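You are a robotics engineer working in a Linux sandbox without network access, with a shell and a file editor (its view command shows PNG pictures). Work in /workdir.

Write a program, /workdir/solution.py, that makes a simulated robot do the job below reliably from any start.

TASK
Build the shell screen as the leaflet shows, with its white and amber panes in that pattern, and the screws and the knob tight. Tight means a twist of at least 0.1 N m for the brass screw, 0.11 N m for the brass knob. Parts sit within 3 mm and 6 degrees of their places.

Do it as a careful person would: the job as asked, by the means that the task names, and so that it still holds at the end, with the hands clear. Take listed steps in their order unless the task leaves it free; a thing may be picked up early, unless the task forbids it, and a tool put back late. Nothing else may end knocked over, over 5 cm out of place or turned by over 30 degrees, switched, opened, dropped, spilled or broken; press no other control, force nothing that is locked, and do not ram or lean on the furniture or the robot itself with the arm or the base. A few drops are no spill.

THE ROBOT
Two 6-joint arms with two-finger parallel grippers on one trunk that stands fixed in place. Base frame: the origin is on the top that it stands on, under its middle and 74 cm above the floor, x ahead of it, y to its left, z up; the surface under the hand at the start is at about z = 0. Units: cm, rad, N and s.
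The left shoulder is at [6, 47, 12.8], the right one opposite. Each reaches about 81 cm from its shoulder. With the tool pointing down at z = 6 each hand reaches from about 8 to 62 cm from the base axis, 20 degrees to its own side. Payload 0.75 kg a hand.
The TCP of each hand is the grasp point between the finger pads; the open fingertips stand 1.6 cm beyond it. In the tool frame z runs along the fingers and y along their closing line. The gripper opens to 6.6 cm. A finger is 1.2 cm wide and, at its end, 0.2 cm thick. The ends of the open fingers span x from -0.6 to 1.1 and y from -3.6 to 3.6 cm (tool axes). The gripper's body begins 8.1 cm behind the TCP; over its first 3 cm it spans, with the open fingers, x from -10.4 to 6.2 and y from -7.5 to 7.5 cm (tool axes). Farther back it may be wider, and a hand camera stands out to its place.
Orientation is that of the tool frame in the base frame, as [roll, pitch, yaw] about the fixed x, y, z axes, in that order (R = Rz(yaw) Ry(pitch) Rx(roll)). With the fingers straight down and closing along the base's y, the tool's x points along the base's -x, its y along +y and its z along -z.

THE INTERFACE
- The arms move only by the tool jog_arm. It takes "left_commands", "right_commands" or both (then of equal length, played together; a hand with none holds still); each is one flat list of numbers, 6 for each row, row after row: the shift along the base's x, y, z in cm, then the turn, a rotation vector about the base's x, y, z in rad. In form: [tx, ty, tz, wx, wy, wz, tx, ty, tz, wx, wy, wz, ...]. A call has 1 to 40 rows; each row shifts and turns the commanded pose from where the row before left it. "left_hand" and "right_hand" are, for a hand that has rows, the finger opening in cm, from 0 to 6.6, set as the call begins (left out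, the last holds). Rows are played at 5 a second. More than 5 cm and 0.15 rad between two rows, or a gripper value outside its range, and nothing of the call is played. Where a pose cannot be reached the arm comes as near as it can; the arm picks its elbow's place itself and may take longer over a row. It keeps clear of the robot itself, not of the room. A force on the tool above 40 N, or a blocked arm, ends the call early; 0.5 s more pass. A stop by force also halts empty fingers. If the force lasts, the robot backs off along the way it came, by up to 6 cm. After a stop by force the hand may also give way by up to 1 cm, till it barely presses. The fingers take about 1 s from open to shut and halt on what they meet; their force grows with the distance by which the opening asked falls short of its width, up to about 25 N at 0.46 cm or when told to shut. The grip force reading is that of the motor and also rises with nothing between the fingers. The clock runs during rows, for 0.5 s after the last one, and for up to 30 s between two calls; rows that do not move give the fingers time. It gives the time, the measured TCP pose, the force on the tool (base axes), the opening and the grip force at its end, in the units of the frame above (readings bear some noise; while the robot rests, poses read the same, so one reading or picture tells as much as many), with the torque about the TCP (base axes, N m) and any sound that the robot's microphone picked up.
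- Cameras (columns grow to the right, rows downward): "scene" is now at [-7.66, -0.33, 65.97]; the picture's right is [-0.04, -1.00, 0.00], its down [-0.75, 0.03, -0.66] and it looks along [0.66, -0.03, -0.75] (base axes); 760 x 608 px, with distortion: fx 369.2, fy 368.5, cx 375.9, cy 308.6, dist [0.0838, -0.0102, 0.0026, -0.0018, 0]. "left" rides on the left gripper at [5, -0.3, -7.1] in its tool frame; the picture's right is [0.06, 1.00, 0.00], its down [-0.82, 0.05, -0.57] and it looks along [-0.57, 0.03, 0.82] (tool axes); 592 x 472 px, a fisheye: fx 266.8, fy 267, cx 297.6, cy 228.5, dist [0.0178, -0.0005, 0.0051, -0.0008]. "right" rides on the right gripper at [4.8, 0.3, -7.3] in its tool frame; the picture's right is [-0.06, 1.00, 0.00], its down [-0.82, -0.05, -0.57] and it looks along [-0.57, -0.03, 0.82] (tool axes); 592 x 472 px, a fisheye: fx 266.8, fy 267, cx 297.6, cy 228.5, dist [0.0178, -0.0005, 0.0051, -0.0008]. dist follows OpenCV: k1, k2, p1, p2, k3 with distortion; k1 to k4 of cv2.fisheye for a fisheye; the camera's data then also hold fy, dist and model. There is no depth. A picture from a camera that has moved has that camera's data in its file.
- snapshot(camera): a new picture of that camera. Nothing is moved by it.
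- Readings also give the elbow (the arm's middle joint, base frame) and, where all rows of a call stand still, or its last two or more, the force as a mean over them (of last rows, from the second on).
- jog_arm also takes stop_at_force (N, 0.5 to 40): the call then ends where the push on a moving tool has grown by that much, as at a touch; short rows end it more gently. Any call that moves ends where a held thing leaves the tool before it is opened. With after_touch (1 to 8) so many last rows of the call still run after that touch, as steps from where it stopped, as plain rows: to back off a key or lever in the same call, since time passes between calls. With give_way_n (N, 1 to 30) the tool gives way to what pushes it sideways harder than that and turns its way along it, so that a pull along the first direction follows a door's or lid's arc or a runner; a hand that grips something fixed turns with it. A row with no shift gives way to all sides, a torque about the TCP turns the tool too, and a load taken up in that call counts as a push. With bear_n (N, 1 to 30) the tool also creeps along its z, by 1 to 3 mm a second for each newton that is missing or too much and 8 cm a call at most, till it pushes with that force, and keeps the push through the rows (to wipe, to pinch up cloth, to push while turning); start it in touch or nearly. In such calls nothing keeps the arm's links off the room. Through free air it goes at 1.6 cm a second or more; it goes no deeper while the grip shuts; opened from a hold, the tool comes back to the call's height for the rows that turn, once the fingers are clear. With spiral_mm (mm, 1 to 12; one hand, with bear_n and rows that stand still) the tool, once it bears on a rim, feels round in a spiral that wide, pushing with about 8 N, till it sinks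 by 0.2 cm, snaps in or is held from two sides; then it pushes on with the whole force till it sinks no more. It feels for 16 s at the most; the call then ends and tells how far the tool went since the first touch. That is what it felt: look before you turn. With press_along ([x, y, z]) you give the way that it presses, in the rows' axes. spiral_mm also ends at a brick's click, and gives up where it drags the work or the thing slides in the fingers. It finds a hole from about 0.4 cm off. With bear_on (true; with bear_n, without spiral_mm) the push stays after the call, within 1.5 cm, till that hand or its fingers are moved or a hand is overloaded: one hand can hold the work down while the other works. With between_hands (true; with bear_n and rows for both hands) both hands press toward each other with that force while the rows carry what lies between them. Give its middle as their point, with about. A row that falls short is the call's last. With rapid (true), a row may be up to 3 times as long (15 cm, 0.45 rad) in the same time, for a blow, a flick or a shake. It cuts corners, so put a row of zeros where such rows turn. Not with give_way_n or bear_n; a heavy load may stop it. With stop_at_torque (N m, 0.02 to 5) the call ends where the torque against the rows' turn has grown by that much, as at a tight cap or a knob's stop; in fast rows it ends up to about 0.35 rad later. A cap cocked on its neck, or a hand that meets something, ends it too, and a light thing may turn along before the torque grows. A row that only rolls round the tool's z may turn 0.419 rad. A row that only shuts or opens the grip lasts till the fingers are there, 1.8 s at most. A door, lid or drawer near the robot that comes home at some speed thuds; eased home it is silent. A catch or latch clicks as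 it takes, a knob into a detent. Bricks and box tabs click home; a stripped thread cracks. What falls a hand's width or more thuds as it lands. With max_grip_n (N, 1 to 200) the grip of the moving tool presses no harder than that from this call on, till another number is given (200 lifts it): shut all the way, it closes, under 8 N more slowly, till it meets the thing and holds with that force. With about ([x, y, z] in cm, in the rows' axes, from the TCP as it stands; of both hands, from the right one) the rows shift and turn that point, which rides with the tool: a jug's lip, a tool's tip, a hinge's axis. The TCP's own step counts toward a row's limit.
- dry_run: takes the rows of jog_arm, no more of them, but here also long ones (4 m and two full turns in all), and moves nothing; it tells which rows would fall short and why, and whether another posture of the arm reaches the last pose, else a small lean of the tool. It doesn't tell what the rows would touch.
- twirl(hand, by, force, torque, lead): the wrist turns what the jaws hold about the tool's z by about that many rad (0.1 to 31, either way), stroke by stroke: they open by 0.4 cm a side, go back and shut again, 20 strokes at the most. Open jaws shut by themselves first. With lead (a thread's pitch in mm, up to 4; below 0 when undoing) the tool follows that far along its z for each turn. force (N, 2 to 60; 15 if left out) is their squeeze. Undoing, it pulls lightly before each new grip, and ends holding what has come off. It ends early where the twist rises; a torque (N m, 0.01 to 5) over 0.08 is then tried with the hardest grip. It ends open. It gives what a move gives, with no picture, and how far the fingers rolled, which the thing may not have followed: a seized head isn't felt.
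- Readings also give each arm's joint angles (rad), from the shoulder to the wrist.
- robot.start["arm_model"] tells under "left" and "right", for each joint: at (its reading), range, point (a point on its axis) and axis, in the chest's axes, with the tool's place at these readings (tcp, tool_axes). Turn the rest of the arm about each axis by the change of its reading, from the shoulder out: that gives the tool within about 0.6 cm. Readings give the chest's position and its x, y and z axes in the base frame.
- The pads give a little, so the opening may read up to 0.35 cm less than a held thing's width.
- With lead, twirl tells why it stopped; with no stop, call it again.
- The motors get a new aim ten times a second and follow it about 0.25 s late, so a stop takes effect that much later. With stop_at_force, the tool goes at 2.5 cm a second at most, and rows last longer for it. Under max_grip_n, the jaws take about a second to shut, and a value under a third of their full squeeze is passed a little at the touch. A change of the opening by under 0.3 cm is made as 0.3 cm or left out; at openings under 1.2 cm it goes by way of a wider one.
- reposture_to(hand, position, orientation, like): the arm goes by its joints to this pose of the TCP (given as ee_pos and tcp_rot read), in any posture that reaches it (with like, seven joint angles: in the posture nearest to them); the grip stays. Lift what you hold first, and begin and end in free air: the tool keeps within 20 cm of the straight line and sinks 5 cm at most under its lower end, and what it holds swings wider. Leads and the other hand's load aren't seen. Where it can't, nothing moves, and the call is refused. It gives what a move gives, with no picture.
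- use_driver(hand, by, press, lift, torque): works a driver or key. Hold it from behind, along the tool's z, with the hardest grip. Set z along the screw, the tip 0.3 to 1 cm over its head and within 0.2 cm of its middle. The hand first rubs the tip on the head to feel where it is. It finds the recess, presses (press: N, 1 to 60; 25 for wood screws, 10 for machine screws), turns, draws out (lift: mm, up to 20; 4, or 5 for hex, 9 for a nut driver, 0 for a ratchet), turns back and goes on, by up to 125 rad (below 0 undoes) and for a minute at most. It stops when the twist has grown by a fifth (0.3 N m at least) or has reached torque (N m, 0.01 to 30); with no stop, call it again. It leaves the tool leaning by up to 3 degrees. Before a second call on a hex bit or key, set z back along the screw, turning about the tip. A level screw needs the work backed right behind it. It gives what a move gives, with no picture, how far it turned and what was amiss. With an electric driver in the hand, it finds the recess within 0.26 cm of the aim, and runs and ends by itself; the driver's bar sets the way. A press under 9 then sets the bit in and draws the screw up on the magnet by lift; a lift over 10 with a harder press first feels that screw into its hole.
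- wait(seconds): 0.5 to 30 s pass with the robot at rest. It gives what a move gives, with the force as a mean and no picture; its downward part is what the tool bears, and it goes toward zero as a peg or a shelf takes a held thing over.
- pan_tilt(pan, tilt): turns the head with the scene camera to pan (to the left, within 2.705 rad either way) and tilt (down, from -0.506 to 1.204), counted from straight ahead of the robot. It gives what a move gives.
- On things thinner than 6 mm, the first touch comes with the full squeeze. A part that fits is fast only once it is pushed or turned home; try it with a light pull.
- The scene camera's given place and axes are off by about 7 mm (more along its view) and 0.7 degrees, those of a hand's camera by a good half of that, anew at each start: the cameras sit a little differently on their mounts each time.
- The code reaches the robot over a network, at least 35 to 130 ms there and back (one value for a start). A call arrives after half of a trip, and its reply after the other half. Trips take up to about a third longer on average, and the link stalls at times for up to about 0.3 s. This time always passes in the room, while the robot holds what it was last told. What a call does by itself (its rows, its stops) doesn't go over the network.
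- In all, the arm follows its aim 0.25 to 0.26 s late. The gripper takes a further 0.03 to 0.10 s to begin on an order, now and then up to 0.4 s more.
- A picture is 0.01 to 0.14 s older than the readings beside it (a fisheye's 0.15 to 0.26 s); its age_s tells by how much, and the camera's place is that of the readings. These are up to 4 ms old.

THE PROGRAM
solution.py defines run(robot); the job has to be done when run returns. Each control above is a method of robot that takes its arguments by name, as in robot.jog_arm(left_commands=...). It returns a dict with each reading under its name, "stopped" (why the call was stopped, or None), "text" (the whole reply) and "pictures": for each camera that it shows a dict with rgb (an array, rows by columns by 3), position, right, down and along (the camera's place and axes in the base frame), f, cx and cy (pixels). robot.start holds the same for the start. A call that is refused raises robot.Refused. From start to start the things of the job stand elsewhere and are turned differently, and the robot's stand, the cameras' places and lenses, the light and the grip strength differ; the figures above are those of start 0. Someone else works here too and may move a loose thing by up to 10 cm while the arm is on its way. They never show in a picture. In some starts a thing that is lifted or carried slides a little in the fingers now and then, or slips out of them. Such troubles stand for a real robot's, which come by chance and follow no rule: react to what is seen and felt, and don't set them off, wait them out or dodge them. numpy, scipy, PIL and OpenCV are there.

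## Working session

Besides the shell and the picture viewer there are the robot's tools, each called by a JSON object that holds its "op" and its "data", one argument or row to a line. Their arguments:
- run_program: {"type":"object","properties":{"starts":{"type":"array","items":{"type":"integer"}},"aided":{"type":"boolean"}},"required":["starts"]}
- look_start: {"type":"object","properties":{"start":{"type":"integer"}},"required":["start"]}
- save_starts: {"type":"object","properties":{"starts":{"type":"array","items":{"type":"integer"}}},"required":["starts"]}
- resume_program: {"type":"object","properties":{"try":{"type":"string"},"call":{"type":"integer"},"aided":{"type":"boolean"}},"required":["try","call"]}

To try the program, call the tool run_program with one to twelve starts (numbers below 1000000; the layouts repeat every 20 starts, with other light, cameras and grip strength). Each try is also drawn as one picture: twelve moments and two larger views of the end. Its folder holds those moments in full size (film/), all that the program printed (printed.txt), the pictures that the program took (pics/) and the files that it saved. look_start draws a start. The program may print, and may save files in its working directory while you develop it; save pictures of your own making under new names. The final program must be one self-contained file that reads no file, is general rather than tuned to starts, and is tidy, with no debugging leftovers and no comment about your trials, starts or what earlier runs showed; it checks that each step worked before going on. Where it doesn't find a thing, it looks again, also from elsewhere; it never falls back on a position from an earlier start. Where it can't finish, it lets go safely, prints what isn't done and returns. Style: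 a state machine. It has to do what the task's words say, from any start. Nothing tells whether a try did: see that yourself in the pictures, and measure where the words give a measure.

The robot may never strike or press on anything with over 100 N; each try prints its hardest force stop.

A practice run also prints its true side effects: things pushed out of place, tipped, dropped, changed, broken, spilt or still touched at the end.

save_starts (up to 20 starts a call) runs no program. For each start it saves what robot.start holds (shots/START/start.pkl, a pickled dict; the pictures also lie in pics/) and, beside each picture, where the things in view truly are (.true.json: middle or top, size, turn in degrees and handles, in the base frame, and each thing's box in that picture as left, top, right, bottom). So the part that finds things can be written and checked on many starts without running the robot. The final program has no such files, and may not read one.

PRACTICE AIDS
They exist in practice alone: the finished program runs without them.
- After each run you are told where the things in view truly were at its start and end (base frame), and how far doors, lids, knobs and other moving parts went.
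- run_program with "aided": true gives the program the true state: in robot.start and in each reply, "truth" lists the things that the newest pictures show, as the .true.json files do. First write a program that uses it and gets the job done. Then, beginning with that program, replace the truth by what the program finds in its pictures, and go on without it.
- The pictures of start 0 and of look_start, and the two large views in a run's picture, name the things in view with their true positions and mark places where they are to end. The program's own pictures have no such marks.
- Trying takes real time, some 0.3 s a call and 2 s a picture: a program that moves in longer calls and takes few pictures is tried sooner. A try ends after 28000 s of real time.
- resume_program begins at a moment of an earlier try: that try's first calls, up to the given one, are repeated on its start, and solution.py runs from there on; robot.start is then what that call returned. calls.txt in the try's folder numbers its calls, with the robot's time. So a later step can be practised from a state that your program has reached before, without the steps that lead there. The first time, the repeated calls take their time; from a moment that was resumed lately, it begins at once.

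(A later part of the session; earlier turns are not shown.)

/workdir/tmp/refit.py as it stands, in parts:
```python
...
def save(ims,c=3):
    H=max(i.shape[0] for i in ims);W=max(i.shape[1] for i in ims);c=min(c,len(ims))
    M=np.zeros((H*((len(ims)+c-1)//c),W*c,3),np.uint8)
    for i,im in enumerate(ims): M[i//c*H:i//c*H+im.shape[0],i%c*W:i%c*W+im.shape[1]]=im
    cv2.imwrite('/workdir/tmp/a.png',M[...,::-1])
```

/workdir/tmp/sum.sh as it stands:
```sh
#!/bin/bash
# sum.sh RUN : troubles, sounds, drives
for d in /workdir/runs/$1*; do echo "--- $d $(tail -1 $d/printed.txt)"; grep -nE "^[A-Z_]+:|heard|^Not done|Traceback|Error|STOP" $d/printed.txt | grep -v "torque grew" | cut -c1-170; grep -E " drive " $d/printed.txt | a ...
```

{"op": "run_program", "data": {
  "starts": [33,34,35,36,37,38],
  "aided": false
}}

```text
start 33: the program ran to its end; ended at 1885 s after 876 calls; force stops 0; side effects: none; picture: runs/051_start33/film.png
truly, at the start (base frame, cm): screen frame middle [29.8, -5.3, 8.4], turned 168.0 degrees; white pane middle [22.0, 29.2, 3.4], turned -87.0 degrees; amber pane middle [34.0, 29.8, 3.4], turned -87.0 degrees; white pane middle [26.0, 29.4, 3.4], turned -87.0 degrees; amber pane middle [38.0, 30.0, 3.4], turned -87.0 degrees; white pane middle [30.0, 29.6, 3.4], turned -87.0 degrees; amber pane middle [42.0, 30.1, 3.4], turned -87.0 degrees; grooved post middle [26.6, 18.4, 8.3], turned -87.0 degrees; grooved post middle [38.6, 19.0, 8.3], turned -87.0 degrees; cross bar middle [34.7, -31.1, 1.2], turned -81.0 degrees; cross bar middle [29.9, -31.5, 1.2], turned -90.0 degrees; cross bar middle [25.1, -32.0, 1.2], turned -83.0 degrees; top rail middle [32.1, -24.5, 1.9], turned 5.0 degrees; brass screw middle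 [42.7, -36.6, 1.4], turned -85.0 degrees; brass screw middle [43.0, -40.1, 1.4], turned -85.0 degrees; brass knob middle [41.7, -30.5, 1.8], turned -85.0 degrees
truly, at the end (base frame, cm): screen frame middle [22.5, -3.0, 8.4], turned 166.0 degrees; white pane middle [28.9, -4.6, 6.0], turned -15.0 degrees; amber pane middle [28.9, -4.6, 13.6], turned -15.0 degrees; white pane middle [16.1, -1.3, 6.0], turned -14.0 degrees; amber pane middle [16.1, -1.3, 13.6], turned -14.0 degrees; white pane middle [22.5, -2.9, 13.6], turned -14.0 degrees; amber pane middle [22.5, -3.0, 6.0], turned -15.0 degrees; grooved post middle [19.3, -2.1, 8.9], turned -14.0 degrees; grooved post middle [25.7, -3.8, 8.9], turned -14.0 degrees; cross bar middle [22.5, -2.9, 9.8], turned 165.0 degrees; cross bar middle [16.0, -1.3, 9.8], turned 166.0 degrees; cross bar middle [28.9, -4.6, 9.8], turned 165.0 degrees; top rail middle [22.5, -3.0, 17.6], turned -14.0 degrees; brass screw middle [32.7, -5.6, 17.2], turned 34.0 degrees; brass screw middle [12.2, -0.4, 17.2], turned 44.0 degrees; brass knob middle [22.5, -3.0, 19.2], turned -121.0 degrees
 -0.0] sd [0.02 0.01 0.02|0.0 0.1 0.0]
   #857 right -> (22.54,-3.31,20.13|0.0,-0.0,-122.9) err [-0.00 -0.01 -0.06|-0.0 -0.1 0.2] F [0.4, -1.3, -2.6] w 4.03 
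   #858 grip (0,) w 2.52 force 30.0
   #859 dip 0.60 (22.69,-3.37,20.07|0.2,-0.2,-122.9) F [-2.3, -8.4, -0.3]
   #860 roll (2.85, 0.2) {'stop_at_torque': 0.14} -> False at 2.84 Tz 0.067 (22.74,-3.40,20.01|0.4,-0.4,-88.5) w 2.5 
   #861 grip (4.0600000000000005,) w 4.0 force 0.1
   #862 dip -0.40 (22.54,-3.29,20.29|0.3,0.3,-89.0) F [1.7, 4.6, 1.1]
   #863 roll (-2.85, 0.4) {} -> False at -2.85 Tz 0.029 (22.48,-3.37,20.29|0.1,0.2,-122.4) w 4.0 []
   #864 fit 34 score 0.78 at (22.57,-3.23,0.00|-0.0,0.1,-14.6) moved [0.00 0.00 0.01|-0.0 -0.0 -0.0] sd [0.02 0.01 0.02|0.0 0.1 0.0]
   #865 right -> (22.55,-3.30,20.13|0.0,-0.0,-122.4) err [-0.05 0.03 0.18|0.4 -0.0 0.0] F [0.7, 1.6, 1.0] w 4.0 
   #866 right -> (22.55,-3.30,20.13|0.0,-0.0,-122.4) err [-0.06 -0.04 0.06|-0.1 0.1 -0.0] F [-3.9, -8.6, -6.5] w 4.0 
   #867 grip (0,) w 2.48 force 30.3
   #868 dip 0.60 (22.67,-3.36,20.22|0.1,-0.1,-122.5) F [-0.2, -2.9, 3.3]
   #869 jog_arm STOP stopped in row 13 (right hand): the torque grew by the amount asked; the commanded pose is now the measured on 
   #869 roll (2.85, 0.2) {'stop_at_torque': 0.14} -> True at -0.56 Tz -0.231 (22.70,-3.21,20.15|-0.4,-0.3,106.1) w 2.48 
   #870 jog_arm STOP stopped in row 3 (right hand): the torque grew by the amount asked; the commanded pose is now the measured one 
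   #870 roll (2.85, 0.1) {'stop_at_torque': 0.14} -> True at -0.50 Tz -0.240 (22.71,-3.19,20.15|-0.4,-0.4,103.1) w 2.48 
   #871 grip (4.0600000000000005,) w 4.08 force 0.1
   #872 dip -0.40 (22.71,-3.25,20.47|-0.8,-0.9,104.0) F [3.7, 9.6, 4.2]
   #873 right -> (22.71,-3.25,23.47|-0.8,-0.9,104.0) err [-0.04 -0.13 -0.13|-0.4 0.1 -0.1] F [-3.4, -9.8, -7.0] w 4.08 
== #873 t=1874 CHECK step 17 knob frame (22.57,-3.22,-0.00|-0.0,0.1,-14.6)
   #874 right -> (22.71,-3.24,23.43|-0.0,0.1,-14.6) err [0.02 0.09 -0.36|0.6 0.4 1.0] F [4.7, 11.7, 6.6] w 4.08 
   #875 fit 34 score 0.84 at (22.61,-3.29,-0.04|-0.0,0.1,-14.6) moved [0.05 -0.05 -0.04|0.0 0.0 -0.0] sd [0.05 0.01 0.02|0.0 0.1 0.0]
   #875 fit KNOB score 0.95 at (22.69,-3.33,17.79|-0.1,0.1,-14.6) moved [0.07 0.00 -0.03|-0.0 0.0 -0.0] sd [0.03 0.01 0.08|0.5 1.1 0.6]
   #876 right -> (22.00,-31.00,26.00|0.0,-0.0,34.4) err [-0.06 -0.05 0.05|0.3 -0.2 0.5] F [1.8, 2.3, 2.3] w 4.08 
== #876 t=1885 FINISH step 18 knob frame (22.60,-3.32,-0.00|-0.0,0.1,-14.6)
calls 876 real 2498

start 34: the program ran to its end; ended at 1782 s after 845 calls; force stops 0; side effects: none; picture: runs/051_start34/film.png
truly, at the start (base frame, cm): screen frame middle [36.0, 1.8, 8.4], turned -172.0 degrees; white pane middle [21.9, 36.5, 3.4], turned -92.0 degrees; amber pane middle [33.9, 36.1, 3.4], turned -92.0 degrees; white pane middle [25.9, 36.4, 3.4], turned -92.0 degrees; amber pane middle [37.9, 35.9, 3.4], turned -92.0 degrees; white pane middle [29.9, 36.2, 3.4], turned -92.0 degrees; amber pane middle [41.9, 35.8, 3.4], turned -92.0 degrees; grooved post middle [25.5, 25.4, 8.3], turned -92.0 degrees; grooved post middle [37.5, 24.9, 8.3], turned -92.0 degrees; cross bar middle [34.7, -23.8, 1.2], turned -94.0 degrees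; cross bar middle [30.0, -23.1, 1.2], turned -103.0 degrees; cross bar middle [25.2, -22.4, 1.2], turned -96.0 degrees; top rail middle [33.7, -16.8, 1.9], turned -8.0 degrees; brass screw middle [41.3, -31.0, 1.4], turned -98.0 degrees; brass screw middle [40.8, -34.4, 1.4], turned -98.0 degrees; brass knob middle [41.7, -24.7, 1.8], turned -98.0 degrees
truly, at the end (base frame, cm): screen frame middle [24.7, -2.9, 8.4], turned 161.0 degrees; white pane middle [31.0, -5.1, 6.0], turned -20.0 degrees; amber pane middle [24.7, -2.9, 6.0], turned -19.0 degrees; white pane middle [24.7, -2.9, 13.6], turned -19.0 degrees; amber pane middle [31.0, -5.1, 13.6], turned -20.0 degrees; white pane middle [18.4, -0.7, 6.0], turned -19.0 degrees; amber pane middle [18.4, -0.7, 13.6], turned -18.0 degrees; grooved post middle [21.5, -1.8, 8.9], turned -19.0 degrees; grooved post middle [27.8, -4.0, 8.9], turned -19.0 degrees; cross bar middle [24.7, -2.9, 9.8], turned 161.0 degrees; cross bar middle [18.4, -0.8, 9.8], turned 161.0 degrees; cross bar middle [31.0, -5.0, 9.8], turned 160.0 degrees; top rail middle [24.7, -2.9, 17.6], turned -19.0 degrees; brass screw middle [34.7, -6.3, 17.2], turned 13.0 degrees; brass screw middle [14.7, 0.5, 17.2], turned -10.0 degrees; brass knob middle [24.7, -2.9, 19.2], turned -165.0 degrees
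0.2 -0.1] F [0.3, 3.1, -0.6] w 4.0 
   #826 right -> (23.83,-3.04,20.12|0.0,-0.0,-126.5) err [0.02 0.01 -0.22|0.0 0.0 -0.2] F [2.8, 8.5, 4.1] w 4.0 
   #827 right -> (23.83,-3.04,20.12|0.0,-0.0,-126.5) err [-0.02 -0.06 -0.09|-0.2 0.1 -0.2] F [2.6, 3.7, 3.3] w 4.0 
   #828 grip (0,) w 2.5 force 32.8
   #829 dip 0.60 (23.76,-2.99,20.01|-0.0,0.1,-126.5) F [-1.5, -2.8, 1.7]
   #830 roll (2.85, 0.2) {'stop_at_torque': 0.14} -> False at 2.84 Tz 0.040 (23.81,-3.08,19.92|0.4,0.1,-92.3) w 2.46 
   #831 grip (4.0600000000000005,) w 4.06 force 0.1
   #832 dip -0.40 (23.82,-3.17,20.59|0.7,0.6,-93.0) F [3.8, 8.3, 4.2]
   #833 roll (-2.85, 0.4) {} -> False at -2.85 Tz -0.010 (23.76,-3.15,20.75|-0.2,0.8,-126.3) w 4.06 []
   #834 fit 34 score 0.82 at (23.87,-2.99,-0.03|-0.1,-0.0,-18.5) moved [-0.02 -0.00 -0.01|-0.0 0.0 0.0] sd [0.01 0.01 0.01|0.0 0.1 0.0]
   #835 right -> (23.84,-3.05,20.12|0.0,-0.0,-126.3) err [-0.04 -0.04 0.03|-0.0 0.0 0.4] F [-0.9, -1.4, -1.1] w 4.06 
   #836 grip (0,) w 2.46 force 32.7
   #837 dip 0.60 (23.73,-3.05,20.14|-0.2,-0.1,-125.8) F [-3.1, -4.3, 0.0]
   #838 jog_arm STOP stopped in row 14 (right hand): the torque grew by the amount asked; the commanded pose is now the measured on 
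   #838 roll (2.85, 0.2) {'stop_at_torque': 0.14} -> True at -0.39 Tz -0.223 (23.83,-2.75,20.10|-0.3,-1.6,92.6) w 2.5 
   #839 jog_arm STOP stopped in row 3 (right hand): the torque grew by the amount asked; the commanded pose is now the measured one 
   #839 roll (2.85, 0.1) {'stop_at_torque': 0.14} -> True at -0.34 Tz -0.201 (23.84,-2.79,20.10|-0.2,-1.5,89.8) w 2.46 
   #840 grip (4.0600000000000005,) w 4.06 force 0.0
   #841 dip -0.40 (23.86,-2.75,20.36|-0.4,-2.0,90.7) F [2.0, 4.9, 3.1]
   #842 right -> (23.86,-2.75,23.36|-0.4,-2.0,90.7) err [-0.01 0.07 -0.05|0.1 0.0 0.2] F [0.3, -0.7, -1.8] w 4.06 
== #842 t=1771 CHECK step 17 knob frame (23.90,-3.00,-0.01|-0.1,-0.0,-18.5)
   #843 right -> (23.99,-2.99,23.42|-0.1,-0.0,-18.5) err [0.01 0.03 -0.32|0.4 0.4 1.0] F [2.1, 2.9, -0.4] w 4.06 
   #844 fit 34 score 0.91 at (23.97,-2.94,-0.02|-0.0,-0.1,-18.6) moved [0.05 0.08 -0.00|0.1 -0.0 -0.1] sd [0.04 0.01 0.02|0.0 0.1 0.0]
   #844 fit KNOB score 1.00 at (23.87,-2.92,17.78|-0.1,-0.2,-18.7) moved [-0.06 0.00 -0.03|-0.0 -0.2 -0.0] sd [0.05 0.02 0.08|0.5 1.1 0.6]
   #845 right -> (22.00,-31.00,26.00|0.0,-0.0,34.4) err [-0.07 -0.00 0.02|0.6 -0.3 0.8] F [-0.3, 0.6, -1.4] w 4.06 
== #845 t=1782 FINISH step 18 knob frame (23.93,-2.97,-0.01|-0.1,-0.0,-18.6)
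calls 845 real 2457

start 35: the program ran to its end; ended at 102 s after 29 calls; force stops 7, the hardest at 55 N; side effects: none; picture: runs/051_start35/film.png
truly, at the start (base frame, cm): screen frame middle [30.6, -4.6, 8.4], turned 153.0 degrees; white pane middle [21.8, 32.6, 3.4], turned -102.0 degrees; amber pane middle [33.6, 30.1, 3.4], turned -102.0 degrees; white pane middle [25.7, 31.8, 3.4], turned -102.0 degrees; amber pane middle [37.5, 29.3, 3.4], turned -102.0 degrees; white pane middle [29.6, 30.9, 3.4], turned -102.0 degrees; amber pane middle [41.4, 28.4, 3.4], turned -102.0 degrees; grooved post middle [23.4, 21.0, 8.3], turned -102.0 degrees; grooved post middle [35.1, 18.5, 8.3], turned -102.0 degrees; cross bar middle [35.4, -32.3, 1.2], turned -88.0 degrees; cross bar middle [30.6, -32.1, 1.2], turned -97.0 degrees; cross bar middle [25.8, -31.9, 1.2], turned -90.0 degrees; top rail middle [33.6, -25.4, 1.9], turned -2.0 degrees; brass screw middle [42.6, -38.8, 1.4], turned -92.0 degrees; brass screw middle [42.4, -42.3, 1.4], turned -92.0 degrees; brass knob middle [42.3, -32.6, 1.8], turned -92.0 degrees
truly, at the end (base frame, cm): screen frame middle [30.6, -4.6, 8.4], turned 153.0 degrees; white pane middle [21.8, 32.6, 3.4], turned -102.0 degrees; amber pane middle [33.6, 30.1, 3.4], turned -102.0 degrees; white pane middle [25.7, 31.8, 3.4], turned -102.0 degrees; amber pane middle [37.5, 29.2, 3.4], turned -102.0 degrees; white pane middle [29.6, 30.9, 3.4], turned -102.0 degrees; amber pane middle [41.4, 28.4, 3.4], turned -102.0 degrees; grooved post middle [23.4, 21.0, 8.3], turned -102.0 degrees; grooved post middle [35.1, 18.5, 8.3], turned -102.0 degrees; cross bar middle [35.4, -32.3, 1.2], turned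 -88.0 degrees; cross bar middle [30.6, -32.1, 1.2], turned -97.0 degrees; cross bar middle [25.8, -31.9, 1.2], turned -90.0 degrees; top rail middle [33.6, -25.4, 1.9], turned -2.0 degrees; brass screw middle [42.6, -38.8, 1.4], turned -92.0 degrees; brass screw middle [42.4, -42.3, 1.4], turned -92.0 degrees; brass knob middle [42.3, -32.6, 1.8], turned -92.0 degrees
rr [1.11 -1.34 4.85|-4.5 -3.0 -0.6] F [0.0, 3.2, 2.9] w 6.59 
CALIBRATE: the left arm was stopped: stopped in row 22 (left hand): the force on the tool passed its limit at 49 N (the readings are from after the stop); the commanded pose is now the measured one
== #18 t=64 RECOVER step 0 post frame (0.00,0.00,0.00|0.0,0.0,0.0)
   #19 grip (6.6,) w 6.59 force 0.0
   #20 grip (6.6,) w 6.59 force 0.2
   #21 left -> (22.00,31.00,26.00|0.0,-0.0,-34.4) err [-0.34 0.30 -0.13|1.0 -0.2 0.7] F [0.3, 1.1, -2.3] w 6.59 
== #21 t=73 CALIBRATE step 0 post frame (0.00,0.00,0.00|0.0,0.0,0.0)
   #22 jog_arm STOP stopped in row 22 (left hand): the force on the tool passed its limit at 49 N (the readings are from after the 
   #22 left -> (10.00,22.00,6.00|-0.0,22.9,-0.0) err [1.18 -1.18 4.96|-4.2 -2.7 -0.4] F [-0.4, 2.5, 3.3] w 6.59 
CALIBRATE: the left arm was stopped: stopped in row 22 (left hand): the force on the tool passed its limit at 49 N (the readings are from after the stop); the commanded pose is now the measured one
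== #22 t=78 RECOVER step 0 post frame (0.00,0.00,0.00|0.0,0.0,0.0)
   #23 grip (6.6,) w 6.59 force 0.0
   #24 grip (6.6,) w 6.59 force 0.2
   #25 left -> (22.00,31.00,26.00|0.0,-0.0,-34.4) err [-0.38 0.12 -0.15|0.6 0.1 0.9] F [0.4, -1.6, 0.6] w 6.59 
== #25 t=87 CALIBRATE step 0 post frame (0.00,0.00,0.00|0.0,0.0,0.0)
   #26 jog_arm STOP stopped in row 22 (left hand): the force on the tool passed its limit at 55 N (the readings are from after the 
   #26 left -> (10.00,22.00,6.00|-0.0,22.9,-0.0) err [0.95 -1.25 4.84|-4.9 -3.1 -1.1] F [-0.7, 1.9, 2.9] w 6.59 
CALIBRATE: the left arm was stopped: stopped in row 22 (left hand): the force on the tool passed its limit at 55 N (the readings are from after the stop); the commanded pose is now the measured one
== #26 t=92 GIVE_UP step 0 post frame (0.00,0.00,0.00|0.0,0.0,0.0)
   #27 grip (6.6,) w 6.59 force 0.0
   #28 grip (6.6,) w 6.59 force 0.1
   #29 left -> (22.00,31.00,26.00|0.0,-0.0,-34.4) err [-0.21 0.33 -0.12|1.4 0.0 0.8] F [1.2, 0.1, -2.2] w 6.59 
== #29 t=102 FINISH step 0 post frame (0.00,0.00,0.00|0.0,0.0,0.0)
Not done: fit the post, fit the post, fit the white pane, fit the amber pane, fit the white pane, fit the cross bar, fit the cross bar, fit the cross bar, fit the amber pane, fit the white pane, fit the amber pane, fit the top rail, fit the screw, fit the screw, tighten a screw with the screwdriver, tighten a screw with the screwdriver, put back the screwdriver, fit the knob
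calls 29 real 78

start 36: the program ran to its end; ended at 1878 s after 1102 calls; force stops 0; side effects: none; picture: runs/051_start36/film.png
truly, at the start (base frame, cm): screen frame middle [30.6, -2.3, 8.4], turned 47.0 degrees; white pane middle [22.9, 29.3, 3.4], turned -84.0 degrees; amber pane middle [34.8, 30.6, 3.4], turned -84.0 degrees; white pane middle [26.8, 29.7, 3.4], turned -84.0 degrees; amber pane middle [38.8, 31.0, 3.4], turned -84.0 degrees; white pane middle [30.8, 30.2, 3.4], turned -84.0 degrees; amber pane middle [42.7, 31.5, 3.4], turned -84.0 degrees; grooved post middle [28.1, 18.8, 8.3], turned -84.0 degrees; grooved post middle [40.0, 20.1, 8.3], turned -84.0 degrees; cross bar middle [34.6, -28.2, 1.2], turned -88.0 degrees; cross bar middle [29.8, -28.0, 1.2], turned -97.0 degrees; cross bar middle [25.0, -27.9, 1.2], turned -90.0 degrees; top rail middle [32.8, -21.3, 1.9], turned -2.0 degrees; brass screw middle [41.9, -34.6, 1.4], turned -92.0 degrees; brass screw middle [41.8, -38.1, 1.4], turned -92.0 degrees; brass knob middle [41.6, -28.4, 1.8], turned -92.0 degrees
truly, at the end (base frame, cm): screen frame middle [24.2, 2.8, 8.4], turned 15.0 degrees; amber pane middle [34.4, 30.6, 3.4], turned -83.0 degrees; white pane middle [17.7, 1.0, 6.0], turned 14.0 degrees; amber pane middle [17.6, 1.1, 13.6], turned 15.0 degrees; white pane middle [30.2, 30.6, 4.2], turned -82.0 degrees; amber pane middle [24.2, 2.7, 6.0], turned 14.0 degrees; grooved post middle [20.9, 1.9, 8.9], turned 13.0 degrees; grooved post middle [27.4, 3.6, 8.9], turned 15.0 degrees; cross bar middle [17.7, 1.0, 9.8], turned -166.0 degrees; cross bar middle [30.7, 4.5, 9.8], turned -164.0 degrees; cross bar middle [24.2, 2.7, 9.8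], turned -166.0 degrees; top rail middle [32.8, -21.3, 1.9], turned -2.0 degrees; brass screw middle [41.9, -34.6, 1.4], turned -92.0 degrees; brass knob middle [41.6, -28.4, 1.8], turned -92.0 degrees; stubby screwdriver middle [28.8, -36.0, 2.1], turned -2.0 degrees; pane rack middle [32.9, 25.9, 1.2], turned -83.0 degrees
0.2 -0.6 0.0] sd [0.10 0.03 0.05|0.3 0.9 0.2]
   #1082 fit 1 score 0.14 at (23.50,2.60,17.44|-0.5,-0.5,14.8) moved [0.01 -0.00 0.00|-0.0 -0.0 0.0] sd [0.08 0.04 0.07|0.3 0.7 0.3]
   #1082 find_held held (-5.55,0.33,-2.60|4.2,37.6,3.4) 
   #1082 sight_both foot 0.13 -0.05 0.64 rot [-0.56 -0.46 -0.13] held [5.55 0.33 2.6 ] 
   #1089 aim [ 0.08 -0.05] calls 15 foot 0.07 0.02 0.43 rot [ 0.13 -0.6   0.26] held [5.55 0.33 2.6 ] 
   #1090 dip 1.13 (26.16,2.83,21.31|-0.6,-38.5,12.9) F [0.9, -0.1, -3.0]
   #1091 fit 33 score 0.88 at (23.37,2.62,0.00|0.0,-0.0,14.9) moved [0.02 -0.01 0.00|-0.0 -0.0 -0.0] sd [0.03 0.02 0.03|0.1 0.1 0.1]
   #1092 fit 33 score 0.82 at (23.35,2.62,-0.00|0.0,-0.0,14.9) moved [-0.01 0.00 -0.00|0.0 0.0 -0.0] sd [0.01 0.02 0.02|0.1 0.1 0.1]
   #1091 fit 1 score 0.73 at (23.39,2.50,15.95|1.7,0.7,15.2) moved [-0.02 0.01 0.12|0.1 1.4 -0.0] sd [0.10 0.03 0.05|0.2 0.9 0.2]
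   #1092 fit 1 score 0.20 at (23.37,2.49,15.92|1.7,0.8,15.1) moved [-0.02 -0.00 -0.02|-0.0 0.2 -0.0] sd [0.08 0.04 0.06|0.3 0.7 0.3]
   #1092 find_held held (-5.49,0.34,-2.49|4.4,39.0,3.5) 
   #1092 sight_both foot 0.00 -0.12 -0.85 rot [1.71 0.66 0.25] held [5.49 0.34 2.49] 
   #1093 left -> (26.01,3.06,16.12|-2.8,-39.1,14.0) err [-0.53 -0.63 2.16|-2.5 -1.5 -1.3] F [-6.7, -8.3, 17.8] w 0.12 T
   #1094 dip -4.47 (26.02,3.64,21.97|-12.3,-38.2,20.0) F [0.4, -2.1, -0.4]
INSERT: the white pane would not go in
== #1094 t=1849 GIVE_UP step 9 white pane frame (23.35,2.62,-0.00|0.0,-0.0,14.9)
   #1095 grip (0,) w 0.12 force 25.4
   #1096 grip (6.6,) w 6.59 force 0.1
   #1097 right -> (22.00,-31.00,26.00|0.0,-0.0,34.4) err [-0.08 0.10 0.03|0.4 -0.3 -0.2] F [0.8, 3.5, 0.6] w 6.59 
   #1098 left -> (15.00,20.00,20.89|0.0,-0.0,-0.0) err [0.25 -0.07 0.12|-0.6 -0.5 -0.1] F [1.0, -1.8, -0.4] w 0.12 
   #1099 left -> (29.94,27.46,9.18|-2.9,-39.1,-83.9) err [0.22 0.18 0.00|-0.1 -1.2 0.0] F [-1.2, -0.6, -1.6] w 0.12 
   #1100 left -> (29.94,27.46,6.38|-2.9,-39.1,-83.9) err [0.31 -0.12 0.34|-0.5 -0.7 0.1] F [-5.1, -0.3, 2.0] w 0.12 T
   #1101 grip (1.75,) w 1.72 force 0.1
== #1101 t=1872 FINISH step 9 white pane frame (23.35,2.62,-0.00|0.0,-0.0,14.9)
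   #1102 left -> (22.00,31.00,26.00|0.0,-0.0,-34.4) err [-0.03 -0.05 -0.11|-0.1 -0.3 0.3] F [-1.0, -0.7, -2.4] w 1.72 
Not done: fit the white pane, fit the amber pane, fit the top rail, fit the screw, fit the screw, tighten a screw with the screwdriver, tighten a screw with the screwdriver, put back the screwdriver, fit the knob
calls 1102 real 2588

start 37: the program ran to its end; ended at 1902 s after 932 calls; force stops 0; side effects: none; picture: runs/051_start37/film.png
truly, at the start (base frame, cm): screen frame middle [33.5, -5.8, 8.4], turned -176.0 degrees; white pane middle [22.6, 31.1, 3.4], turned -95.0 degrees; amber pane middle [34.6, 30.0, 3.4], turned -95.0 degrees; white pane middle [26.6, 30.7, 3.4], turned -95.0 degrees; amber pane middle [38.5, 29.6, 3.4], turned -95.0 degrees; white pane middle [30.6, 30.3, 3.4], turned -95.0 degrees; amber pane middle [42.5, 29.2, 3.4], turned -95.0 degrees; grooved post middle [25.6, 19.7, 8.3], turned -95.0 degrees; grooved post middle [37.6, 18.7, 8.3], turned -95.0 degrees; cross bar middle [34.9, -30.4, 1.2], turned -98.0 degrees; cross bar middle [30.2, -29.4, 1.2], turned -107.0 degrees; cross bar middle [25.5, -28.4, 1.2], turned -100.0 degrees; top rail middle [34.3, -23.4, 1.9], turned -12.0 degrees; brass screw middle [40.9, -38.1, 1.4], turned -102.0 degrees; brass screw middle [40.2, -41.5, 1.4], turned -102.0 degrees; brass knob middle [41.7, -31.9, 1.8], turned -102.0 degrees
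truly, at the end (base frame, cm): screen frame middle [22.3, -2.9, 8.4], turned 163.0 degrees; white pane middle [22.2, -3.0, 13.6], turned -17.0 degrees; amber pane middle [28.6, -4.8, 13.6], turned -17.0 degrees; white pane middle [15.9, -1.0, 6.0], turned -17.0 degrees; amber pane middle [15.9, -1.0, 13.6], turned -17.0 degrees; white pane middle [28.7, -4.8, 6.0], turned -17.0 degrees; amber pane middle [22.3, -3.0, 6.0], turned -17.0 degrees; grooved post middle [19.1, -2.0, 8.9], turned -17.0 degrees; grooved post middle [25.5, -3.9, 8.9], turned -17.0 degrees; cross bar middle [28.7, -4.8, 9.8], turned 163.0 degrees; cross bar middle [22.3, -3.0, 9.8], turned 163.0 degrees; cross bar middle [15.9, -1.0, 9.8], turned 164.0 degrees; top rail middle [22.3, -2.9, 17.6], turned -17.0 degrees; brass screw middle [32.4, -6.0, 17.2], turned 26.0 degrees; brass screw middle [12.2, 0.1, 17.2], turned 31.0 degrees; brass knob middle [22.3, -2.9, 19.2], turned -152.0 degrees
11|0.3,-0.1,-92.2) w 2.46 
   #914 grip (4.0600000000000005,) w 4.06 force 0.0
   #915 dip -0.40 (22.10,-2.96,20.67|0.4,0.7,-92.0) F [1.7, 2.9, 0.5]
   #916 roll (-2.85, 0.4) {} -> False at -2.85 Tz -0.017 (22.04,-2.89,20.61|-0.4,0.7,-125.9) w 4.06 []
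   #917 fit 34 score 0.78 at (22.22,-2.78,0.03|-0.0,-0.0,-16.4) moved [-0.02 0.01 0.00|-0.0 -0.0 -0.0] sd [0.01 0.01 0.02|0.0 0.1 0.0]
   #918 right -> (22.16,-2.86,20.16|0.0,-0.0,-126.0) err [0.03 -0.06 0.14|0.5 -0.1 -0.1] F [-1.5, -3.8, -2.9] w 4.06 
   #919 right -> (22.16,-2.86,20.16|0.0,-0.0,-126.0) err [0.04 0.06 -0.23|-0.0 0.0 0.1] F [4.1, 11.8, 5.7] w 4.06 
   #920 right -> (22.16,-2.86,20.16|0.0,-0.0,-126.0) err [-0.05 -0.02 -0.20|-0.2 0.3 0.1] F [-1.7, -2.6, -2.6] w 4.06 
   #921 right -> (22.16,-2.86,20.16|0.0,-0.0,-126.0) err [-0.03 0.03 -0.14|-0.2 -0.0 0.2] F [-1.5, -4.7, -4.6] w 4.06 
   #922 right -> (22.16,-2.86,20.16|0.0,-0.0,-126.0) err [-0.02 -0.08 0.13|-0.0 0.0 -0.1] F [-2.8, -7.9, -6.1] w 4.06 
   #923 grip (0,) w 2.5 force 29.4
   #924 dip 0.60 (22.24,-2.97,20.28|0.2,-0.1,-126.2) F [-0.8, -3.8, 0.5]
   #925 jog_arm STOP stopped in row 15 (right hand): the torque grew by the amount asked; the commanded pose is now the measured on 
   #925 roll (2.85, 0.2) {'stop_at_torque': 0.14} -> True at -0.26 Tz -0.212 (22.30,-2.74,20.17|-0.2,-0.6,85.6) w 2.53 
   #926 jog_arm STOP stopped in row 3 (right hand): the torque grew by the amount asked; the commanded pose is now the measured one 
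   #926 roll (2.85, 0.1) {'stop_at_torque': 0.14} -> True at -0.06 Tz -0.244 (22.36,-2.80,20.18|-0.0,-0.5,74.0) w 2.46 
   #927 grip (4.0600000000000005,) w 4.06 force 0.0
   #928 dip -0.40 (22.38,-2.81,20.25|-0.1,-0.4,74.8) F [0.6, 2.9, 0.8]
   #929 right -> (22.38,-2.81,23.25|-0.1,-0.4,74.8) err [-0.11 -0.35 0.18|0.1 -0.0 -0.1] F [-4.2, -11.4, -7.8] w 4.06 
== #929 t=1892 CHECK step 17 knob frame (22.22,-2.78,0.03|0.0,-0.0,-16.4)
   #930 right -> (22.32,-2.81,23.46|0.0,-0.0,-16.4) err [0.02 -0.13 0.09|0.1 0.3 0.9] F [-3.4, -9.5, -8.1] w 4.06 
   #931 fit 34 score 0.88 at (22.37,-2.96,0.03|-0.0,-0.1,-16.5) moved [0.19 -0.14 0.00|-0.1 -0.1 -0.1] sd [0.04 0.01 0.02|0.0 0.1 0.0]
   #931 fit KNOB score 1.00 at (22.34,-2.92,17.86|0.0,0.0,-16.5) moved [0.02 -0.00 -0.00|-0.0 0.0 -0.0] sd [0.05 0.01 0.09|0.5 1.1 0.6]
   #932 right -> (22.00,-31.00,26.00|0.0,-0.0,34.4) err [0.10 0.07 0.10|0.2 -0.4 0.2] F [0.7, 1.5, 0.6] w 4.06 
== #932 t=1902 FINISH step 18 knob frame (22.32,-2.91,0.03|0.0,-0.0,-16.5)
calls 932 real 2598

start 38: the program ran to its end; ended at 1962 s after 798 calls; force stops 0; side effects: none; picture: runs/051_start38/film.png
truly, at the start (base frame, cm): screen frame middle [30.3, -0.3, 8.4], turned 29.0 degrees; white pane middle [22.1, 30.1, 3.4], turned -90.0 degrees; amber pane middle [34.1, 30.0, 3.4], turned -90.0 degrees; white pane middle [26.1, 30.1, 3.4], turned -90.0 degrees; amber pane middle [38.1, 30.0, 3.4], turned -90.0 degrees; white pane middle [30.1, 30.1, 3.4], turned -90.0 degrees; amber pane middle [42.1, 30.0, 3.4], turned -90.0 degrees; grooved post middle [26.0, 19.1, 8.3], turned -90.0 degrees; grooved post middle [38.0, 19.0, 8.3], turned -90.0 degrees; cross bar middle [35.0, -26.5, 1.2], turned -97.0 degrees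; cross bar middle [30.3, -25.6, 1.2], turned -106.0 degrees; cross bar middle [25.5, -24.7, 1.2], turned -99.0 degrees; top rail middle [34.3, -19.5, 1.9], turned -11.0 degrees; brass screw middle [41.2, -34.0, 1.4], turned -101.0 degrees; brass screw middle [40.5, -37.5, 1.4], turned -101.0 degrees; brass knob middle [41.8, -27.9, 1.8], turned -101.0 degrees
truly, at the end (base frame, cm): screen frame middle [28.1, -8.8, 8.4], turned -36.0 degrees; white pane middle [22.0, 30.2, 3.4], turned -91.0 degrees; amber pane middle [34.0, 30.1, 3.4], turned -91.0 degrees; white pane middle [26.0, 30.2, 3.4], turned -91.0 degrees; amber pane middle [38.0, 30.1, 3.4], turned -91.0 degrees; white pane middle [30.0, 30.1, 3.4], turned -91.0 degrees; amber pane middle [42.0, 30.0, 3.4], turned -91.0 degrees; grooved post middle [27.0, -5.1, 3.8], turned -93.0 degrees; grooved post middle [25.4, -6.9, 8.9], turned -36.0 degrees; cross bar middle [35.4, -31.3, 1.2], turned -100.0 degrees; cross bar middle [30.8, -30.1, 1.2], turned -109.0 degrees; cross bar middle [26.1, -28.9, 1.2], turned -102.0 degrees; top rail middle [35.1, -24.2, 1.9], turned -14.0 degrees; brass screw middle [41.2, -39.1, 1.4], turned -104.0 degrees; brass screw middle [40.3, -42.5, 1.4], turned -104.0 degrees; brass knob middle [42.2, -33.0, 1.8], turned -104.0 degrees
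4 0.1 0.1] F [-1.2, 1.6, -2.1] w 5.0 
   #782 fit 18 score 0.90 at (23.83,-2.83,-0.03|0.3,-0.0,-15.8) moved [0.17 0.04 -0.03|0.3 -0.0 0.2] sd [0.03 0.04 0.02|0.1 0.1 0.2]
   #783 left -> (22.00,31.00,26.00|0.0,-0.0,-34.4) err [0.06 -0.03 0.06|-0.0 -0.6 -0.1] F [0.7, -1.3, 2.2] w 5.0 
   #784 left -> (13.34,6.56,8.39|-40.1,0.0,-15.7) err [0.15 -0.27 0.08|-0.2 -0.2 -0.3] F [3.6, -3.8, -0.6] w 0.0 
   #785 fit 18 score 0.87 at (23.88,-3.01,0.11|-0.1,-0.1,-15.9) moved [0.09 -0.07 0.11|-0.1 -0.1 -0.1] sd [0.01 0.03 0.01|0.1 0.1 0.1]
   #787 left -> (39.34,-0.80,3.39|-40.0,0.0,-15.9) err [0.09 0.05 -0.15|0.3 0.0 -0.1] F [3.2, -2.6, -1.1] w 0.0 T
   #788 left -> (39.43,3.25,10.24|-39.7,0.1,-16.0) err [0.21 0.12 0.12|-0.0 -0.6 -0.2] F [1.7, -1.8, -2.0] w 0.0 
   #789 left -> (12.75,4.38,9.46|-40.0,0.0,-15.9) err [-0.08 -0.20 0.03|0.1 -0.0 -0.3] F [-1.4, -0.3, -2.0] w 0.0 
   #790 fit 18 score 0.10 at (23.81,-2.96,0.01|0.1,0.0,-16.0) moved [0.01 -0.04 0.00|-0.0 0.0 -0.1] sd [0.04 0.04 0.03|0.1 0.1 0.3]
   #790 fit 18 score 0.74 at (25.67,-3.92,-0.09|0.1,0.2,-22.8) moved [2.05 -0.45 -0.09|0.1 0.2 -6.9] sd [0.02 0.03 0.03|0.1 0.1 0.2]
   #792 left -> (40.48,-5.87,4.44|-40.0,0.0,-22.9) err [0.04 0.13 -0.36|0.5 0.1 0.0] F [10.5, -9.4, -0.4] w 0.0 T
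   #793 left -> (40.53,-1.74,11.09|-39.6,0.3,-22.8) err [0.04 0.11 0.05|-0.1 -0.2 0.4] F [-1.5, 2.5, -1.0] w 0.0 
   #794 left -> (15.02,3.23,9.46|-40.0,0.0,-22.9) err [0.11 -0.13 0.04|0.0 0.2 -0.0] F [2.6, -5.8, 0.1] w 0.0 
   #795 fit 18 score 0.08 at (25.72,-3.98,0.01|0.1,0.0,-23.5) moved [0.02 -0.00 0.00|-0.0 0.0 -0.7] sd [0.07 0.04 0.04|0.1 0.1 0.3]
   #795 fit 18 score 0.10 at (25.40,-4.13,0.01|0.1,0.0,-24.4) moved [-0.23 -0.26 0.00|0.0 -0.0 -1.6] sd [0.06 0.04 0.04|0.1 0.1 0.2]
SWEEP: the frame is not where it was
== #795 t=1952 GIVE_UP step 1 post frame (25.71,-3.97,0.00|0.1,0.0,-22.9)
   #796 grip (1.5,) w 1.5 force 0.1
   #797 grip (6.6,) w 6.6 force 0.2
   #798 left -> (22.00,31.00,26.00|0.0,-0.0,-34.4) err [-0.02 0.12 -0.08|-0.3 -0.2 0.3] F [2.7, -3.1, 2.8] w 1.5 
== #798 t=1962 FINISH step 1 post frame (25.71,-3.97,0.00|0.1,0.0,-22.9)
Not done: fit the post, fit the white pane, fit the amber pane, fit the white pane, fit the cross bar, fit the cross bar, fit the cross bar, fit the amber pane, fit the white pane, fit the amber pane, fit the top rail, fit the screw, fit the screw, tighten a screw with the screwdriver, tighten a screw with the screwdriver, put back the screwdriver, fit the knob
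calls 798 real 1887
```

```bash
cd /workdir; tmp/sum.sh 051
```

```text
--- /workdir/runs/051_start33 calls 876 real 2498
862:GRASP: the screw is gone
#751:True #753:True #765:True #767:True 
--- /workdir/runs/051_start34 calls 845 real 2457
#685:True #687:True #708:True #710:True 
--- /workdir/runs/051_start35 calls 29 real 78
2:   #1 jog_arm STOP stopped in row 20 (left hand): the force on the tool passed its limit at 49 N (the readings are from after the 
4:CALIBRATE: the left arm was stopped: stopped in row 20 (left hand): the force on the tool passed its limit at 49 N (the readings are from after the stop); the commanded
11:   #6 jog_arm STOP stopped in row 22 (left hand): the force on the tool passed its limit at 52 N (the readings are from after the 
13:CALIBRATE: the left arm was stopped: stopped in row 22 (left hand): the force on the tool passed its limit at 52 N (the readings are from after the stop); the commande
19:   #10 jog_arm STOP stopped in row 22 (left hand): the force on the tool passed its limit at 40 N (the readings are from after the 
21:CALIBRATE: the left arm was stopped: stopped in row 22 (left hand): the force on the tool passed its limit at 40 N (the readings are from after the stop); the commande
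27:   #14 jog_arm STOP stopped in row 22 (left hand): the force on the tool passed its limit at 48 N (the readings are from after the 
29:CALIBRATE: the left arm was stopped: stopped in row 22 (left hand): the force on the tool passed its limit at 48 N (the readings are from after the stop); the commande
35:   #18 jog_arm STOP stopped in row 22 (left hand): the force on the tool passed its limit at 49 N (the readings are from after the 
37:CALIBRATE: the left arm was stopped: stopped in row 22 (left hand): the force on the tool passed its limit at 49 N (the readings are from after the stop); the commande
43:   #22 jog_arm STOP stopped in row 22 (left hand): the force on the tool passed its limit at 49 N (the readings are from after the 
45:CALIBRATE: the left arm was stopped: stopped in row 22 (left hand): the force on the tool passed its limit at 49 N (the readings are from after the stop); the commande
51:   #26 jog_arm STOP stopped in row 22 (left hand): the force on the tool passed its limit at 55 N (the readings are from after the 
53:CALIBRATE: the left arm was stopped: stopped in row 22 (left hand): the force on the tool passed its limit at 55 N (the readings are from after the stop); the commande
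59:Not done: fit the post, fit the post, fit the white pane, fit the amber pane, fit the white pane, fit the cross bar, fit the cross bar, fit the cross bar, fit the ambe

--- /workdir/runs/051_start36 calls 1102 real 2588
764:INSERT: the white pane would not go in
916:INSERT: the white pane would not go in
1069:INSERT: the white pane would not go in
1222:INSERT: the white pane would not go in
1375:INSERT: the white pane would not go in
1528:INSERT: the white pane would not go in
1681:INSERT: the white pane would not go in
1692:Not done: fit the white pane, fit the amber pane, fit the top rail, fit the screw, fit the screw, tighten a screw with the screwdriver, tighten a screw with the scre

--- /workdir/runs/051_start37 calls 932 real 2598
#721:False #738:True #740:True #753:False #770:True #772:True 
--- /workdir/runs/051_start38 calls 798 real 1887
97:   #63 jog_arm STOP stopped in row 6 (left hand): the held thing left the tool; the commanded pose is now the measured one 
99:CARRY: the left arm was stopped: stopped in row 6 (left hand): the held thing left the tool; the commanded pose is now the measured one
117:CHECK: the post is not in its seat
594:SWEEP: the frame is not where it was
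1055:SWEEP: the frame is not where it was
1507:SWEEP: the frame is not where it was
1962:SWEEP: the frame is not where it was
2394:SWEEP: the frame is not where it was
2860:SWEEP: the frame is not where it was
3310:SWEEP: the frame is not where it was
3316:Not done: fit the post, fit the white pane, fit the amber pane, fit the white pane, fit the cross bar, fit the cross bar, fit the cross bar, fit the amber pane, fit 
```

View /workdir/runs/051_start35/film.png

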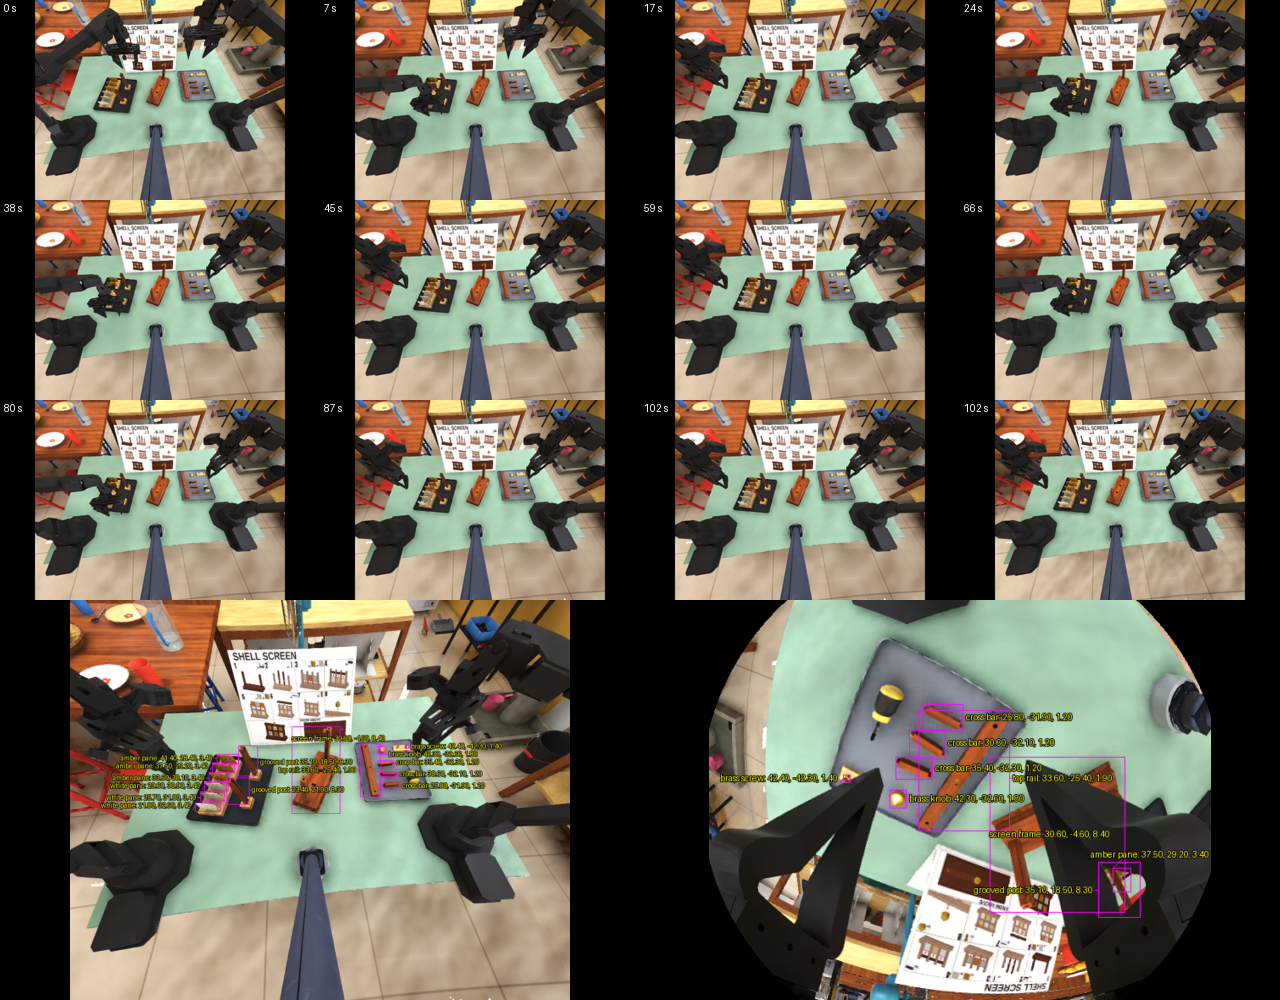

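```bash
cd /workdir && ls runs/051_start35/film runs/051_start35; head -12 runs/051_start35/printed.txt | cut -c1-220; python3 - <<'EOF'
from PIL import Image
import glob
f=sorted(glob.glob('/workdir/runs/051_start35/film/*'))
im=Image.open(f[1]); print(im.size)
w,h=im.size
a=im.crop((int(w*.12),int(h*.3),int(w*.55),int(h*.7))).resize((900,670),Image.LANCZOS); a.save('/workdir/tmp/a.png')
EOF
```

```text
runs/051_start35:
calls.txt
film
film.png
fits.pkl
pics
printed.txt
solution.py
states.pkl

runs/051_start35/film:
00_0s.png
01_7s.png
02_17s.png
03_24s.png
04_38s.png
05_45s.png
06_59s.png
07_66s.png
08_80s.png
09_87s.png
10_102s.png
11_102s.png
== #0 t=0 CALIBRATE step 0 post frame (0.00,0.00,0.00|0.0,0.0,0.0)
   #1 jog_arm STOP stopped in row 20 (left hand): the force on the tool passed its limit at 49 N (the readings are from after the 
   #1 left -> (10.00,22.00,6.00|-0.0,22.9,-0.0) err [1.23 -1.20 4.85|-3.8 -3.3 -0.6] F [-0.6, 2.6, 3.4] w 6.59 
CALIBRATE: the left arm was stopped: stopped in row 20 (left hand): the force on the tool passed its limit at 49 N (the readings are from after the stop); the commanded pose is now the measured one
== #1 t=4 RECOVER step 0 post frame (0.00,0.00,0.00|0.0,0.0,0.0)
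   #2 grip (6.6,) w 6.59 force 0.0
   #3 grip (6.6,) w 6.59 force 0.0
   #4 right -> (22.00,-31.00,26.00|0.0,-0.0,34.4) err [0.07 0.02 -0.14|-0.2 -0.3 0.0] F [1.2, 0.0, -1.1] w 6.59 
   #5 left -> (22.00,31.00,26.00|0.0,-0.0,-34.4) err [-0.37 0.14 -0.03|0.6 -0.1 0.8] F [0.5, -1.2, 0.1] w 6.59 
== #5 t=17 CALIBRATE step 0 post frame (0.00,0.00,0.00|0.0,0.0,0.0)
   #6 jog_arm STOP stopped in row 22 (left hand): the force on the tool passed its limit at 52 N (the readings are from after the 
   #6 left -> (10.00,22.00,6.00|-0.0,22.9,-0.0) err [0.95 -1.32 4.90|-4.8 -2.8 -1.3] F [0.0, 0.8, 3.8] w 6.59 
(640, 400)
```

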